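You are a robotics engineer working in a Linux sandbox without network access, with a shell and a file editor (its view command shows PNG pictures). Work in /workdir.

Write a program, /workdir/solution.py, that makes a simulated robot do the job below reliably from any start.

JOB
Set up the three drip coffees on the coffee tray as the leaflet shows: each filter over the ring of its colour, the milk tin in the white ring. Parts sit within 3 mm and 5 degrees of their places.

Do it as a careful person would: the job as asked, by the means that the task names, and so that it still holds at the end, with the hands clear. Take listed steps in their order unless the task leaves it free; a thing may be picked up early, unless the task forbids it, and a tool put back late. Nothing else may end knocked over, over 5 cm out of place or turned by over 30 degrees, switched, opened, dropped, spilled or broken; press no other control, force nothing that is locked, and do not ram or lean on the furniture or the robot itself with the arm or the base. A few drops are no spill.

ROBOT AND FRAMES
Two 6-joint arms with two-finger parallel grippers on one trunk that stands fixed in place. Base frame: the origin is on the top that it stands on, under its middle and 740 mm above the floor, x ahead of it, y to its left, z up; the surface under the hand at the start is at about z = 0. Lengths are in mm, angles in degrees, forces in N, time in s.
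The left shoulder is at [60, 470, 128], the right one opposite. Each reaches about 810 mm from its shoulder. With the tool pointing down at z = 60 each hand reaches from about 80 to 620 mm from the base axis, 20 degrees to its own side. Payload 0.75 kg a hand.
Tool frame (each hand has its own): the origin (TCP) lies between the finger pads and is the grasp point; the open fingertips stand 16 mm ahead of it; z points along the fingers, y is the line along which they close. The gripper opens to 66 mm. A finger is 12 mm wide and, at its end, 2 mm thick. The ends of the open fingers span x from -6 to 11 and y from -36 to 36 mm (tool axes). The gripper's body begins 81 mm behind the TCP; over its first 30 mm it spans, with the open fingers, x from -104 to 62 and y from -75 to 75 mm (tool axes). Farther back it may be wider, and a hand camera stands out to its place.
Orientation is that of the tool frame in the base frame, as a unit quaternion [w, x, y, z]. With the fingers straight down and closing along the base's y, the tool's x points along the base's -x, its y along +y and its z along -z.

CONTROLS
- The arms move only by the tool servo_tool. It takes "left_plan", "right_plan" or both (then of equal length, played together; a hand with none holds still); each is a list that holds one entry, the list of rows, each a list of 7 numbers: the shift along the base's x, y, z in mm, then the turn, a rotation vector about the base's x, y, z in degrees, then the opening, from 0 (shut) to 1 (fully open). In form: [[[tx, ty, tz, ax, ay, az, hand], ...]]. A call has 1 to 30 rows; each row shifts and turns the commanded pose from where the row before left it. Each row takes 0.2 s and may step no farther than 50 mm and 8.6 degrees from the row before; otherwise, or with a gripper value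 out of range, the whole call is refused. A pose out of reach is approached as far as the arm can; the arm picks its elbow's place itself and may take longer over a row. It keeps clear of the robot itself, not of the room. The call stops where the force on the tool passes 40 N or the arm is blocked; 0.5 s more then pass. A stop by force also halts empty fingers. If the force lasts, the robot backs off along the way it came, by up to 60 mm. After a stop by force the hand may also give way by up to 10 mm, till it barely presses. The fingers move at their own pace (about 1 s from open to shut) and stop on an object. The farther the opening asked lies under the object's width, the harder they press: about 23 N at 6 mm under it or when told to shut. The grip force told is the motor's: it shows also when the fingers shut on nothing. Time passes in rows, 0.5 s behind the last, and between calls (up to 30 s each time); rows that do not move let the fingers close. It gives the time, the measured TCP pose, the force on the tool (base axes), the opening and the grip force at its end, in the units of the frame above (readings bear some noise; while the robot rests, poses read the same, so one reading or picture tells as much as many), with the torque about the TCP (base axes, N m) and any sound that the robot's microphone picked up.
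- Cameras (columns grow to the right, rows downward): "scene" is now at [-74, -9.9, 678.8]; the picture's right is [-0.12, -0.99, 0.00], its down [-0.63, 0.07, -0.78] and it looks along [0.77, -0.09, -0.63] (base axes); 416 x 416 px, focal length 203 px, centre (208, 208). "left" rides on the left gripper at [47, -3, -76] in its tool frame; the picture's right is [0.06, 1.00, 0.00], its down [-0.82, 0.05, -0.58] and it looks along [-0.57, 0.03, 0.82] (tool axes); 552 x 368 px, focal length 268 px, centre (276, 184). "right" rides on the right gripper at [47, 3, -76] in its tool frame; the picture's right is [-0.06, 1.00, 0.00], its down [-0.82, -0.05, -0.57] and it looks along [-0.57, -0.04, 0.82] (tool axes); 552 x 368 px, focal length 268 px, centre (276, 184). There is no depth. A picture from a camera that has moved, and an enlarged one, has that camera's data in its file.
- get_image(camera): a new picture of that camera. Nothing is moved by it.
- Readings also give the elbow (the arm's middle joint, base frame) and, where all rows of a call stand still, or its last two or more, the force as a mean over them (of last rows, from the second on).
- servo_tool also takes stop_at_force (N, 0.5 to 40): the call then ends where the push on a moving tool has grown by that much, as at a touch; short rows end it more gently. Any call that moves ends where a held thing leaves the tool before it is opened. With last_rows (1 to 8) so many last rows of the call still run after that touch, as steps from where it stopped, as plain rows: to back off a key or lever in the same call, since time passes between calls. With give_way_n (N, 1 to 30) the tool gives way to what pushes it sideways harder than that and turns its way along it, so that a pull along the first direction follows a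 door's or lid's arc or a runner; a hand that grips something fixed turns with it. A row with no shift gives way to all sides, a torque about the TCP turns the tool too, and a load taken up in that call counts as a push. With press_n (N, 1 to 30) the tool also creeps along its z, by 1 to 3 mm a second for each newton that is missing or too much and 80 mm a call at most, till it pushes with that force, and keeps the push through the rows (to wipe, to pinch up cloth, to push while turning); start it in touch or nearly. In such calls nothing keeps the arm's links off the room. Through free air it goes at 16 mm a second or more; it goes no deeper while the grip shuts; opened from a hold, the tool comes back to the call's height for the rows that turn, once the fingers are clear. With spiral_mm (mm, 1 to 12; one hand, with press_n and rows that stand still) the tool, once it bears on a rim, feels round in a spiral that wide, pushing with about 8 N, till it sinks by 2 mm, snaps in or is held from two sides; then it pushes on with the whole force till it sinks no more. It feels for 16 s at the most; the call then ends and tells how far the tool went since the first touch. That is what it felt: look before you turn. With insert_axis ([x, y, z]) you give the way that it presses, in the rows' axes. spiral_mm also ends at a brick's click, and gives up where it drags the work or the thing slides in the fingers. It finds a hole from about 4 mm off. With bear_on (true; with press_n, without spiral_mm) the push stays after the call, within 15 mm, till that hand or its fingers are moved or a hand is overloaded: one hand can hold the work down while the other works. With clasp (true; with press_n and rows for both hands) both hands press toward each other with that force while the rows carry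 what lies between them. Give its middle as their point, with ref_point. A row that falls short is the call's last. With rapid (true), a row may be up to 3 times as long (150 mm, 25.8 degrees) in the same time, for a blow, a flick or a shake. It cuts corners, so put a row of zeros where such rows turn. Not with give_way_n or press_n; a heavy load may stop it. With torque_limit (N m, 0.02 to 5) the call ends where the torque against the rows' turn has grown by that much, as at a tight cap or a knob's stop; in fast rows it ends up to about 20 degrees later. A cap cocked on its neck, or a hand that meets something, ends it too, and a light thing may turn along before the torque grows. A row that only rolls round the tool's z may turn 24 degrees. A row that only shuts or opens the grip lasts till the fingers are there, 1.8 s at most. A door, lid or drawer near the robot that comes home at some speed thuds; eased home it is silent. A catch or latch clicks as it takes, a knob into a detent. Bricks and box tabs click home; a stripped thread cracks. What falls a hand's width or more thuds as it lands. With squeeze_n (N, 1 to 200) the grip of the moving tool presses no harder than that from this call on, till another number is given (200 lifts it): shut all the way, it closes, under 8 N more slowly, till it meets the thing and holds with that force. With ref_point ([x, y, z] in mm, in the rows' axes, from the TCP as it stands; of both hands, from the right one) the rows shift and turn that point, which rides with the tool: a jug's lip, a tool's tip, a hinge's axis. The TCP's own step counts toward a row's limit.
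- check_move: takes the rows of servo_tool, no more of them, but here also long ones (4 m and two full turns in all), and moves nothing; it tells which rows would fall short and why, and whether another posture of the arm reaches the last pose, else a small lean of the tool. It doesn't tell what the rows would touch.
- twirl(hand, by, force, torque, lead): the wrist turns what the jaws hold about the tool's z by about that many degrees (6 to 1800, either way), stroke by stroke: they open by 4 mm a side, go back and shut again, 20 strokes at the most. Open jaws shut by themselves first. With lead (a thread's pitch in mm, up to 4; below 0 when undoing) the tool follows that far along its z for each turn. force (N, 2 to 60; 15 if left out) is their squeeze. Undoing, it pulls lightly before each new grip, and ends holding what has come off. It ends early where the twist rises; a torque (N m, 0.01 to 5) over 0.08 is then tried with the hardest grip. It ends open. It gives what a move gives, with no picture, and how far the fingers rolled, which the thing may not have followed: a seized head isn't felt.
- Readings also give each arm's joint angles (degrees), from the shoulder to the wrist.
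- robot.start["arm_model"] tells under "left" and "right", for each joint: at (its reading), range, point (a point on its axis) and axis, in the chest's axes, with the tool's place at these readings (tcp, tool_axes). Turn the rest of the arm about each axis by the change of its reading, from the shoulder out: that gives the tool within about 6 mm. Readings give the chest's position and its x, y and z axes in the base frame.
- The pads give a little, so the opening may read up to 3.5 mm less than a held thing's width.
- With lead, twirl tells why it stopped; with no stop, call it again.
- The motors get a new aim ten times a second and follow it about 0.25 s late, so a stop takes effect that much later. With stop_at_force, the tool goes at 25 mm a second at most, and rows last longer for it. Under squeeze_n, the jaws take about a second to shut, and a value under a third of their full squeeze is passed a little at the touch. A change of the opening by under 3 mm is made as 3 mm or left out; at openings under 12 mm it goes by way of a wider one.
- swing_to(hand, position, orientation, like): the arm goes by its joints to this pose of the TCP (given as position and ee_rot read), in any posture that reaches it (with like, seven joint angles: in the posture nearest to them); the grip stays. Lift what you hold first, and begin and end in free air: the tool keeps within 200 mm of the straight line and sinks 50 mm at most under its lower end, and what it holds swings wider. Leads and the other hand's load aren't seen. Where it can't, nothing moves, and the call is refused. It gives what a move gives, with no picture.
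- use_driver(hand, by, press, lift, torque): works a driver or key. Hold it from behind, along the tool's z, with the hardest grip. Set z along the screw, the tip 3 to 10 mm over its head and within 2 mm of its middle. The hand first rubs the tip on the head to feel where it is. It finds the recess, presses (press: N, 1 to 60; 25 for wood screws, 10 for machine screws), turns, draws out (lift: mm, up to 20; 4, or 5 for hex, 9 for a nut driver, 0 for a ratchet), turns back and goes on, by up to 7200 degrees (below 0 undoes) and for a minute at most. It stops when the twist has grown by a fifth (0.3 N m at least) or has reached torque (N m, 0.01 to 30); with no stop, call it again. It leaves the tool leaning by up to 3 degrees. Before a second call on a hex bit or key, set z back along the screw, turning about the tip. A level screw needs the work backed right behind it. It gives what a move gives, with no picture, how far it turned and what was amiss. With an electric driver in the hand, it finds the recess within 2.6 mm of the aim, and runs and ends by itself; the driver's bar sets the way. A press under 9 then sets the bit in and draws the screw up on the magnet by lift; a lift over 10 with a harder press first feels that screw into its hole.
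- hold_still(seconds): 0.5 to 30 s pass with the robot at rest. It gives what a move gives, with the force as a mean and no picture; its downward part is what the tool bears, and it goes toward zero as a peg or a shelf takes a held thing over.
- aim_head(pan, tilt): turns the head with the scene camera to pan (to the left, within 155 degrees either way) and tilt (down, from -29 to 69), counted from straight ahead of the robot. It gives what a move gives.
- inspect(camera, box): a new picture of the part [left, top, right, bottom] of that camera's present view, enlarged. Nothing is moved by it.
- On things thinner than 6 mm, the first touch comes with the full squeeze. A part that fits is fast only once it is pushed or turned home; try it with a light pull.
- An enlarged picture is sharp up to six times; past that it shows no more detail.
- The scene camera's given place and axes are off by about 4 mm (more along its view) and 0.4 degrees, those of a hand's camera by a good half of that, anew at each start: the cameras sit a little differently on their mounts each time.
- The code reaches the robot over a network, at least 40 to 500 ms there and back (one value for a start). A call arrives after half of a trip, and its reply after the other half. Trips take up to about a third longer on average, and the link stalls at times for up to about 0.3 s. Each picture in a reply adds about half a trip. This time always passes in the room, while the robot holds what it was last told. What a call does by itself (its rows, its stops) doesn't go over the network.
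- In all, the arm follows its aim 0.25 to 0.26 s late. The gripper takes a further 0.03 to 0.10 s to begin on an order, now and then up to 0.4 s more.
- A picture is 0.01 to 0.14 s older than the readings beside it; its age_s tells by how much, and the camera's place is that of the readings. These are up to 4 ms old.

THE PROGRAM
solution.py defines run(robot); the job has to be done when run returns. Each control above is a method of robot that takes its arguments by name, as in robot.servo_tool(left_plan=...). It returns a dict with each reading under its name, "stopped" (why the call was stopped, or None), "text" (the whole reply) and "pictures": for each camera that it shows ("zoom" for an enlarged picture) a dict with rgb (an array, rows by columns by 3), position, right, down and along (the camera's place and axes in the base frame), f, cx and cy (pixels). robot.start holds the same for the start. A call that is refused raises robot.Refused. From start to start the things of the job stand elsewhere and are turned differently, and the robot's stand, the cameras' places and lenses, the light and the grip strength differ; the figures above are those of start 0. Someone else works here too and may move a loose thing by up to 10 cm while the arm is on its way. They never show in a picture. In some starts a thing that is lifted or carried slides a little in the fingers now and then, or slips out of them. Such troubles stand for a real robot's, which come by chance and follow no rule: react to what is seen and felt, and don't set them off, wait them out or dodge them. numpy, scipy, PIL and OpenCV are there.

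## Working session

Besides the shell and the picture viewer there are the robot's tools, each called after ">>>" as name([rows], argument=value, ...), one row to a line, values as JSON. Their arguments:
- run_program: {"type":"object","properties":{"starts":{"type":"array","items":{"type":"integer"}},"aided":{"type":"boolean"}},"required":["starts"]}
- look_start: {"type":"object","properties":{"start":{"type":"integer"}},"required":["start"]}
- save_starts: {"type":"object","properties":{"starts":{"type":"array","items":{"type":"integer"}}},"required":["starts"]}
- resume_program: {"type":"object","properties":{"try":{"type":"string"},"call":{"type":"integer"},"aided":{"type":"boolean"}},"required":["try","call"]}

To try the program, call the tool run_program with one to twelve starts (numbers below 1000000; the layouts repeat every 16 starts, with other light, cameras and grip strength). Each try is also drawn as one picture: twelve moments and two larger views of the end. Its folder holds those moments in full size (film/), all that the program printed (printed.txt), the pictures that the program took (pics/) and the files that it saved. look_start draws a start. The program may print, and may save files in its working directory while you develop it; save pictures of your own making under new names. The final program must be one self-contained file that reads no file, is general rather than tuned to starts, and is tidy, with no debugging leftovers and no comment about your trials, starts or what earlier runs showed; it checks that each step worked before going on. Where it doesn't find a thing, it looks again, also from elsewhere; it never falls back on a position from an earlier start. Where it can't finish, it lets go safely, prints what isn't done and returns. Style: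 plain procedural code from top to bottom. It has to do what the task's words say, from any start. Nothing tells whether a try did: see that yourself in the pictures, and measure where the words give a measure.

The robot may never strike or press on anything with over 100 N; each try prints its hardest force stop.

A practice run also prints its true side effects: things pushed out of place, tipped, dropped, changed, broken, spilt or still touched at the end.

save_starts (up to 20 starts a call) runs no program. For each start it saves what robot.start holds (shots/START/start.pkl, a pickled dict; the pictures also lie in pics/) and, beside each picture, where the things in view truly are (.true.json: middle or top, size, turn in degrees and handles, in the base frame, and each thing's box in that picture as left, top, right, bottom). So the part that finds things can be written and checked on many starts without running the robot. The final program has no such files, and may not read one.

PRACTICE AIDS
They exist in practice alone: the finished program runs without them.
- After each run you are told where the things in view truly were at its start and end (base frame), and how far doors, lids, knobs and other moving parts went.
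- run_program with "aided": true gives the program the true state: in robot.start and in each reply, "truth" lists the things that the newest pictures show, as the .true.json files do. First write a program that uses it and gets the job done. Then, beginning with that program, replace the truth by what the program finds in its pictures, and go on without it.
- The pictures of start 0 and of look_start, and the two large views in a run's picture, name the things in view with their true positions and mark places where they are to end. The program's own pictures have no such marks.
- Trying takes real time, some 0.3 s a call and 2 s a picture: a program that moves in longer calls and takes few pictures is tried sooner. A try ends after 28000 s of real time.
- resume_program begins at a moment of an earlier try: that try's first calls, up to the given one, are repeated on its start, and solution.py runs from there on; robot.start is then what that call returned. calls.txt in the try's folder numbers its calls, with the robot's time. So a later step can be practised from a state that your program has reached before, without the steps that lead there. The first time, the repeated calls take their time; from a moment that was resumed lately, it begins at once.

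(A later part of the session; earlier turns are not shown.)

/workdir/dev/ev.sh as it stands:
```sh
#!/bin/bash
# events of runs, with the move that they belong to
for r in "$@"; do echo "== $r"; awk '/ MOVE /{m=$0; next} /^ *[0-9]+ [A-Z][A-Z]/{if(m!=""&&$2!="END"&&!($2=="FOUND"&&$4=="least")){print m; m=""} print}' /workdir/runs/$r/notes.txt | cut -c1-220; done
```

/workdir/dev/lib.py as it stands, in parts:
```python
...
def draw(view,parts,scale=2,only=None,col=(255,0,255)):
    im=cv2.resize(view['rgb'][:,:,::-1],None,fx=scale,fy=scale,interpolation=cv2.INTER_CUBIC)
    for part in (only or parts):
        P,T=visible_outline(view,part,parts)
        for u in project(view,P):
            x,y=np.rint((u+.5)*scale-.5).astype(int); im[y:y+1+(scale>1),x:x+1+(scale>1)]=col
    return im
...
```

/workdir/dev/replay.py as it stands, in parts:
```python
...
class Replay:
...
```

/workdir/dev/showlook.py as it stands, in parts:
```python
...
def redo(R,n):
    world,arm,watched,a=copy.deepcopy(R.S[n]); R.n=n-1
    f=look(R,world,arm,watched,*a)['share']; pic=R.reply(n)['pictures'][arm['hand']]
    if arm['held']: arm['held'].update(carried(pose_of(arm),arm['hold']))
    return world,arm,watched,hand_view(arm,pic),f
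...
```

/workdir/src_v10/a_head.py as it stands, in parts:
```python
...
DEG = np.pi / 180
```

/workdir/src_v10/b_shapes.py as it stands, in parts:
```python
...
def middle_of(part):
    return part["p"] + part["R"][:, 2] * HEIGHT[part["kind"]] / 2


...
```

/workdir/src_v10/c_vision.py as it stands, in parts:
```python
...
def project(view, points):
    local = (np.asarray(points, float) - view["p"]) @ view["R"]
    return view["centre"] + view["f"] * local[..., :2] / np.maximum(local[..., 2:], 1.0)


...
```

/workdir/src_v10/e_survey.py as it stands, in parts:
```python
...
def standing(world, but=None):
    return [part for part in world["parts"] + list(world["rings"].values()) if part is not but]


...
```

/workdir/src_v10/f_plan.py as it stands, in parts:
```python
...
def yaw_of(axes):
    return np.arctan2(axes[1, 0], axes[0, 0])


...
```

```bash
cd /workdir && grep -n -A14 "MOVE.*chamber:gold" runs/038_start186/notes.txt | cut -c1-190; cat src/h_look.py
```

```text
128:339 MOVE t628 chamber:gold [ 389. -216.    8.] -> gold right lean 24 take -8 put 7 cost 2
129-341    look f0.81 d[-0.3 -0.2  0.1] [ 0.   0.1 -0. ] chamber 0.86 [-0.4 -0.4  0.7] [ 0.  -0.1  0. ]
130-346    ease 4 [-0.9 -0.9  0.1] tilt 0.8
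131-349    look f0.78 d[ 0.  -0.  -0.2] [-0.  0. -0.] held 0.83 [0.  0.2 0.1] [1.6 0.  4.6] w55.6
132-352    look f0.74 d[ 0.   0.1 -0.2] [ 0.1  0.  -0. ] held 0.81 [0. 0. 0.] [ 0.1 -0.   0.1] w55.6 plate 0.77 [0.2 0.1 0.3] [-0. -0.  0.]
133-357    ease 5 [ 0.1  0.2 -1.2] tilt 0.2
134-358    look f0.75 d[0.  0.1 0. ] [-0.  0. -0.] held 0.83 [ 0.1  0.1 -0. ] [0.3 0.1 1. ] w55.6 plate 0.85 [-0.   0.1  0.1] [-0. -0. -0.]
135-358    ease 0 [ 0.1  0.2 -1.3] tilt 1.0
136-361    look f0.79 d[-0.   0.2  0.1] [ 0. -0.  0.] chamber 0.84 [ 0.1  0.1 -0.4] [-0.1  0.2 -0.6]
137-361    ok off [0.2 0.3] dz -0.4 tilt 0.2 yaw -1.6 
138-361 MOVE t660 chamber:red [ 480. -222.    8.] -> red right lean 14 take -8 put -8 cost 1
139-363    look f0.80 d[ 0.  -0.5  0.1] [-0. -0.  0.] chamber 0.95 [-0.2  0.   0.4] [-0.  -0.   0.1]
140-369    ease 5 [-0.4  0.3 -2.8] tilt 0.4
141-372    look f0.78 d[ 0.   0.1 -0.2] [-0. -0.  0.] held 0.89 [0.5 0.3 0. ] [-0.8 -0.2 -1.3] w55.4
142-374    look f0.79 d[ 0.1 -0.2  0.1] [-0. -0. -0.] held 0.85 [ 0.1  0.2 -0.1] [-0.1  0.1  0.3] w55.4 plate 0.80 [0.2 0.1 0.1] [-0. -0. -0.]
# ---------------------------------------------------------------- looking with a hand

HAND_REACHES = (7, 5, 3, 2, 1.5, 1.5)


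def find_mount(arm, picture):
    """Where the hand's camera truly sits on the tool, by how it sees the open fingers."""
    view = view_of(picture)
    view["p"], view["R"] = hold_of(arm["read"], view)
    fingers = dict(new_part("fingers", None, [0, 0, 0]), lines=FINGER_LINES)
    steps = np.c_[view["R"].T * [[0.6], [0.6], [1.5]], np.zeros((3, 3))]
    twist, _ = best_twist(view, *visible_outline(view, fingers, []),
                          twist_grid((steps[0], 12), (steps[1], 12), (steps[2], 6)), np.zeros(3), 1.2)
    shift_body(view, -twist, np.zeros(3))
    share, _ = fit([(view, fingers)], [loose([view], 3, 0.3, [0, 0, 10])], [], (3, 2, 1.5))[0]
    return share, (view["p"], view["R"])


def carried(pose, hold):
    """The place and axes of something that rides with the tool."""
    return {"p": pose[0] + pose[1] @ hold[0], "R": pose[1] @ hold[1]}


def hand_view(arm, picture):
    view = dict(view_of(picture), **carried(pose_of(arm), arm["mount"]))
    position, axes = arm["mount"]
    view["blocks"] = gripper_blocks((-position @ axes, axes.T), arm["width"], 1.5, False)
    return view


def fade_nearby_error(arm):
    """Lets go of the error that held only where the hand last looked from."""
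    position = pose_of(arm)[0]
    kept = 0.95 * np.exp(-np.linalg.norm(position - arm["looked_from"]) / 150)
    arm["looked_from"] = position
    arm["errors"][NEARBY] *= kept
    arm["spread"][NEARBY] *= kept
    arm["spread"][:, NEARBY] *= kept
    arm["spread"][NEARBY, NEARBY] += (1 - kept ** 2) * np.diag(ERROR_SIZES[NEARBY] ** 2)


def error_slopes(arm):
    """How the tool's true pose changes with each of the arm's errors."""
    pose = pose_of(arm)
    return np.array([twist_between(pose, true_pose(arm["hand"], arm["q"], arm["errors"] + step))
                     / step.sum() for step in np.diag(0.01 * ERROR_SIZES)]).T


def overall_share(support):
    return sum(share * count for share, count in support) / (sum(count for _, count in support) + 20)


def unsure_ways(view, points, spread, pivot):
    """The hand's spread as six twists, and by how many pixels each moves the points, largest first."""
    sample = points[::len(points) // 60 + 1]
    slopes = np.array([(project(view, pivot + (sample - pivot) @ turn(step[3:]).T + step[:3])
                        - project(view, sample)).ravel() / 1e-4 for step in 1e-4 * np.eye(6)]).T
    root = np.linalg.cholesky(spread)
    _, sizes, ways = np.linalg.svd(slopes @ root / np.sqrt(len(sample)), full_matrices=False)
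    return ways @ root.T, sizes


def fitted_twist(view, parts, spread, pivot, twist):
    """Fits the hand from that twist on. Returns the share of the outlines found, and the twist."""
    guess = dict(view)
    shift_body(guess, twist, pivot)
    hand = {"bodies": [guess], "pivot": pivot, "prior": np.linalg.inv(spread), "twist": twist}
    support = fit([(guess, part) for part in parts], [hand], parts, HAND_REACHES)
    return overall_share(support), hand["twist"]


def rough_twist(view, parts, riders, spread, pivot):
    """The twist of the hand, within its spread, that lays the known things on the edges.

    While the hand is very unsure, a fit can settle on a wrong pose; so it is begun anew
    from all around for as long as that makes it better.
    """
    outlines = [visible_outline(view, part, parts + riders) for part in parts]
    points, tangents = (np.vstack(each) for each in zip(*outlines))
    if len(points) < 30:
        return np.zeros(6)
    ways, sizes = unsure_ways(view, points, spread, pivot)
    axes = [(way * 3 / count, count) for way, size, most in zip(ways, sizes, (22, 22, 5, 3))
            if (count := min(most, int(1.5 * size)))]
    if not axes:
        return np.zeros(6)
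    twist = -best_twist(view, points, tangents, twist_grid(*axes), pivot, 1.5)[0]
    hops = [side * way * min(2, 5 / size) for way, size in zip(ways[2:], sizes[2:]) if size > 1
            for side in (1, -1)]
    share = 0
    while hops:
        results = [fitted_twist(view, parts, spread, pivot, twist + hop) for hop in [0] + hops]
        better, onward = max(results, key=lambda result: result[0])
        if better < share + 0.02:
            break
        share, twist = better, onward
    return twist


def in_sight(view, parts, farthest):
    middles = np.array([middle_of(part) for part in parts])
    depths = (middles - view["p"]) @ view["R"][:, 2]
    seen = inside(view, project(view, middles), -80) & (depths > 20) & (depths < farthest)
    return [part for part, shows in zip(parts, seen) if shows]


def between_pads(part, pose):
    """The unknown for a held part: it can shift and swing along the pads, but hardly across."""
    unknown = loose([part], [3, 0.6, 3], [1.5, 4, 1.5], pose[0] + 10 * pose[1][:, 2])
    frame = np.kron(np.eye(2), pose[1])
    unknown["prior"] = frame @ unknown["prior"] @ frame.T
    return unknown


def follow_handles(view, part, others):
    """Turns a chamber about its axis, by up to 25 degrees, till its handles lie on their edges."""
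    for degrees, count in ((1.5, 16), (0.4, 6)):
        points, tangents = visible_outline(view, part, others, 1.0)
        own = np.linalg.norm(((points - part["p"]) @ part["R"])[:, :2], axis=1) > 30
        if own.sum() < 15:
            return
        twists = twist_grid((np.r_[0, 0, 0, degrees * DEG * part["R"][:, 2]], count))
        twist, score = best_twist(view, points[own], tangents[own], twists, part["p"], 1.2)
        if score < 0.2:
            return
        shift_body(part, twist, part["p"])


def find_held(view, part, pose, others):
    """Fits the held part; if it isn't where it was, searches along the pads. Returns its share."""
    share, _ = fit([(view, part)], [between_pads(part, pose)], others)[0]
    pivot, (x, y, z) = pose[0] + 10 * pose[1][:, 2], pose[1].T
    twists = twist_grid((np.r_[x, 0, 0, 0], 10), (np.r_[z, 0, 0, 0], 12),
                        (np.r_[0, 0, 0, 2 * DEG * y], 10))
    before = dict(part)
    for swung, enough in ((0, 0.7), (35, 0.5), (-35, 0.5)):
        if share >= enough:
            break
        guess = dict(before)
        shift_body(guess, np.r_[0, 0, 0, swung * DEG * y], pivot)
        points, tangents = visible_outline(view, guess, others)
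        if len(points) > 10:
            shift_body(guess, best_twist(view, points, tangents, twists, pivot, 2.0)[0], pivot)
        better, count = fit([(view, guess)], [between_pads(guess, pose)], others)[0]
        if better > share + 0.1 and count > 30:
            part.update(p=guess["p"], R=guess["R"])
            share = better
    if part["kind"] == "chamber":
        follow_handles(view, part, others)
    return share


def find_again(view, part, others):
    """Searches a finger's width around a part's place, also for it tipped. Returns its share."""
    guess = dict(part)
    pixel = np.linalg.norm(middle_of(part) - view["p"]) / view["f"]
    for shift, degrees in ((3.0, 5.0), (1.0, 2.0)):
        points, tangents = visible_outline(view, guess, others)
        if len(points) < 20:
            return 0
        pivot = points.mean(0)
        twists = tilts_and_shifts(guess, [(shift, 4), (shift, 4), (shift, 3)], degrees, 3)
        blur = max(1.0, round(0.6 * shift / pixel))
        shift_body(guess, best_twist(view, points, tangents, twists, pivot, blur)[0], pivot)
    share, _ = fit([(view, guess)], [loose([guess], 3, 3, pivot)], others, (3, 2, 1.5, 1.5))[0]
    if share > max(0.5, part.get("share", 0) + 0.1):
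        part.update(p=guess["p"], R=guess["R"], share=share)
    return part.get("share", 0)


def look(robot, world, arm, watched=None, shift=1.0, degrees=0.2):
    """Takes a picture with the hand and learns from it where the hand truly is.

    The held part and the watched one are fitted too, the latter as far as the shift and
    the degrees allow. Both get "share", the share of their outline that was found, and
    the view that is returned gets that share for all that stands in sight. What should
    show but doesn't is marked as doubted.
    """
    fade_nearby_error(arm)
    picture = robot.get_image(camera=arm["hand"])["pictures"][arm["hand"]]
    view, pose, held = hand_view(arm, picture), pose_of(arm), arm["held"]
    riders = [view]
    if held:
        held.update(carried(pose, arm["hold"]))
        held["share"] = find_held(view, held, pose, standing(world, held))
        arm["hold"] = hold_of(pose, held)
        riders.append(held)
    if watched:
        watched["share"] = 0
    parts = in_sight(view, standing(world, held), 650)
    if not parts:
        return dict(view, share=0)
    marks = [dict(part) for part in parts]
    slopes = error_slopes(arm)
    spread = slopes @ arm["spread"] @ slopes.T
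    hand = {"bodies": riders, "pivot": pose[0], "prior": np.linalg.inv(spread)}
    sightings = [(view, mark) for mark in marks]
    hand["twist"] = rough_twist(view, marks, riders[1:], spread, pose[0])
    for body in riders:
        shift_body(body, hand["twist"], pose[0])
    unknowns = [loose([mark], shift, degrees, mark["p"]) if part is watched
                else loose([mark], [0.5, 0.5, 0.3], 0.2, mark["p"]) for part, mark in zip(parts, marks)]
    support = fit(sightings, [hand] + unknowns, marks + riders[1:], HAND_REACHES)
    found = overall_share(support)
    if found > 0.3:
        gain = arm["spread"] @ slopes.T @ hand["prior"]
        arm["errors"] += gain @ hand["twist"]
        arm["spread"] -= gain @ (spread - hand["spread"]) @ gain.T
        for part, mark, (share, count) in zip(parts, marks, support):
            if part is watched:
                part["share"] = share
                if share > 0.35:
                    part.update(p=mark["p"], R=mark["R"])
            elif share < 0.2 and count > 45:
                part["doubted"] = True
    if held:
        held.update(carried(pose_of(arm), arm["hold"]))
    return dict(view, share=found, **carried(pose_of(arm), arm["mount"]))


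def check_place(robot, world, arm, part, shift, degrees):
    """Looks at a part at rest and corrects its place. Returns the view if it was found."""
    view = look(robot, world, arm, part, shift, degrees)
    if part["share"] < (0.4 if is_in_chamber(part) else 0.6):
        find_again(view, part, standing(world, part))
    if part["kind"] == "chamber" and part["share"] > 0.4:
        if not part.get("handles"):
            turn_handles(view, part, standing(world, part))
        follow_handles(view, part, standing(world, part))
    if part["kind"] == "tin" and part["share"] > 0.4 and is_fallen(part):
        read_label(view, part, standing(world, part))
    part["share"] += tint_credit(view, part)
    return view if part["share"] > 0.4 else None


def overlooking(hand, place, distance, height, swerve=0):
    """A pose from which the hand's camera has the place in sight, so far out from the shoulder."""
    heading = heading_of(hand, place)
    position = SHOULDER[hand] * [1, 1, 0] + about_z(heading) @ [distance, 0, height]
    axes = pointing(heading + swerve * DEG, max(0, distance - 400) / 4 * DEG)
    return leaned(hand, (position, axes), 20)


def get_bearings(robot, world, arm):
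    """Finds the camera's mount, then the arm's errors from two high views of the tray.

    Returns whether the hand made out the things on the table.
    """
    hand, tray = arm["hand"], world["tray"]["p"]
    own_side = tray + 0.45 * (SHOULDER[hand] - tray) * [0, 1, 0]
    best, good = -1, 0
    for place, distance, height, swerve in ((own_side, 400, 210, 0), (tray, 480, 215, 8),
                                            (tray, 440, 240, -8), (own_side, 450, 180, 0)):
        if not travel(robot, world, arm, overlooking(hand, place, distance, height, swerve)):
            continue
        if best < 0.8:
            share, mount = find_mount(arm, robot.get_image(camera=hand)["pictures"][hand])
            if share > best:
                best, arm["mount"] = share, mount
        good += look(robot, world, arm)["share"] > 0.3
        if good == 2:
            break
    return good > 0
```

View /workdir/runs/038_start186/film.png

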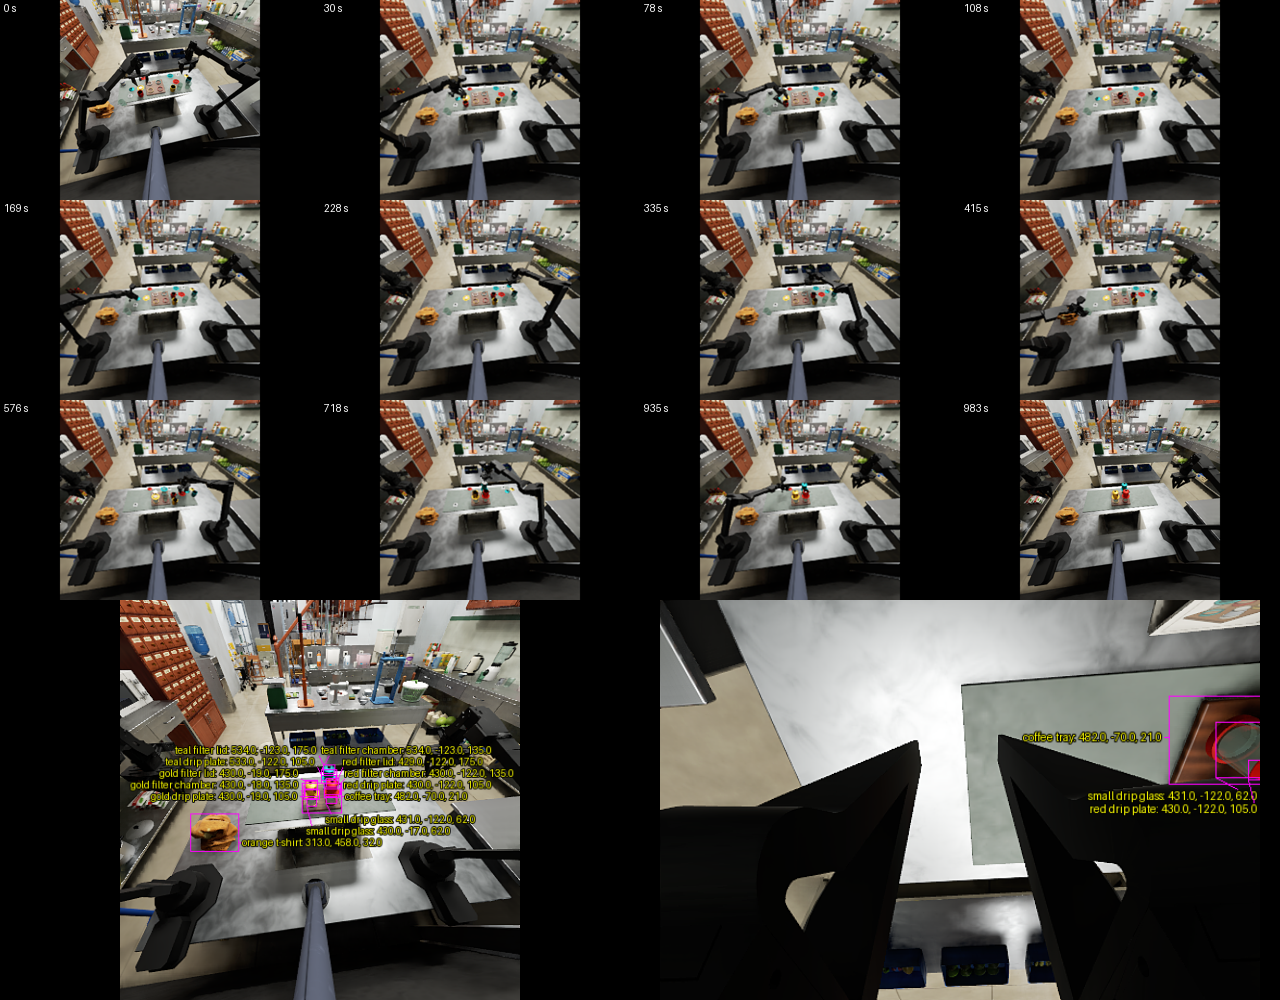

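```bash
cd /workdir && dev/ev.sh 038_start186 | head -20; cat dev/showlook.py; cd dev && OMP_NUM_THREADS=1 python showlook.py 038_start186 341 349 358 361; ls -t ../viz | head -3
```

```text
== 038_start186
 13 FOUND 16 least 0.71
128 MOVE t280 glass: [ 396. -425.    8.] -> teal right lean 19 take 0 put 0 cost 1
132 DOUBT chamber:gold [ 394.8 -254.3    8. ]
132 TROUBLE things have moved
132 RESURVEY
162 FORGET chamber:gold [ 394.8 -254.3    8. ]
162 FOUND [('chamber:gold', [389.0, -216.0, 39.0], [0.0, 0.0, 1.0], 1.09)]
527 MOVE t921 lid:red [651.  45.   8.] -> red left lean 52 take 0 put 0 cost 15
555 RESURVEY
586 END cpu 104
# showlook.py RUN n1 n2 ... : redo these looks with the present src and draw the outlines
from lib import *
from replay import *
import copy
def redo(R,n):
    world,arm,watched,a=copy.deepcopy(R.S[n]); R.n=n-1
    f=look(R,world,arm,watched,*a)['share']; pic=R.reply(n)['pictures'][arm['hand']]
    if arm['held']: arm['held'].update(carried(pose_of(arm),arm['hold']))
    return world,arm,watched,hand_view(arm,pic),f
if __name__=='__main__':
    R=Replay(sys.argv[1]); ims=[]
    for n in map(int,sys.argv[2:]):
        world,arm,watched,view,f=redo(R,n); parts=standing(world)
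        im=draw(view,parts,1.5 if 0 else 1,only=in_sight(view,parts,650)); cv2.putText(im,'%d f%.2f'%(n,f),(4,360),0,.5,(0,255,255),1); ims.append(im)
    cols=min(3,len(ims)); ims+=[ims[0]*0]*(-len(ims)%cols)
    cv2.imwrite('/workdir/viz/a.png',np.vstack([np.hstack(ims[i:i+cols]) for i in range(0,len(ims),cols)]))
a.png
guard.png
f175.png
```

```bash
cd /workdir && cat dev/replay.py | head -40; cd dev && cat > t103.py <<'EOF'
exec(open('showlook.py').read().split("if __name__")[0])
R=Replay(sys.argv[1]); ims=[]
for n in map(int,sys.argv[3:]):
    world,arm,watched,view,f=redo(R,n); parts=standing(world)
    ch=[p for p in parts if p['kind']=='chamber' and p['colour']==sys.argv[2]][0]
    im=draw(view,parts,2,only=[ch]); u,v=(2*project(view,middle_of(ch)[None])[0]).astype(int)
    im=cv2.copyMakeBorder(im,260,260,260,260,0)[v:v+520,u:u+520].copy()
    cv2.putText(im,'%d yaw %.0f'%(n,yaw_of(ch['R'])/DEG),(4,510),0,.6,(0,255,255),1); ims.append(im)
ims+=[ims[0]*0]*(-len(ims)%2)
cv2.imwrite('/workdir/viz/a.png',np.vstack([np.hstack(ims[i:i+2]) for i in range(0,len(ims),2)]))
EOF
OMP_NUM_THREADS=1 python t103.py 038_start186 gold 341 349 358 361
```

```text
# from replay import *; G=load(run); R=Replay(run); G['run'](R)   (uses the run's own solution.py)
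import pickle,glob,os,cv2,numpy as np
class Done(BaseException): pass
def pictures_by_call(run,L):
    files=sorted(glob.glob(f'/workdir/runs/{run}/pics/*.png'),key=lambda f:int(os.path.basename(f).split('_')[0]))
    out={}; k=0
    files=[f for f in files if not os.path.basename(f).startswith('000_')]
    for n,(name,kw,r) in enumerate(L):
        if n==0: continue
        for cam in r.get('pictures',{}):
            out[n,cam]=files[k]; k+=1
    assert k==len(files),(k,len(files))
    return out
class Replay:
    class Refused(Exception): pass
    def __init__(s,run,stop=None):
        s.L,s.S,s.H=pickle.load(open(f'/workdir/runs/{run}/log.pkl','rb')); s.n=0; s.stop=stop
        s.files=pictures_by_call(run,s.L); s.start=s.L[0][2]
    def reply(s,n):
        r=s.L[n][2]
        return dict(r,pictures={c:dict(p,rgb=cv2.imread(s.files[n,c])[:,:,::-1].copy()) for c,p in r.get('pictures',{}).items()})
    def __getattr__(s,name):
        def g(**kw):
            s.n+=1
            if s.stop and s.n>s.stop or s.n>=len(s.L): raise Done()
            assert s.L[s.n][0]==name,(s.n,name,s.L[s.n][0])
            return s.reply(s.n)
        return g
def load(run):
    G={'__name__':'sol'}; exec(compile(open(f'/workdir/runs/{run}/solution.py').read(),'sol','exec'),G); return G
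```

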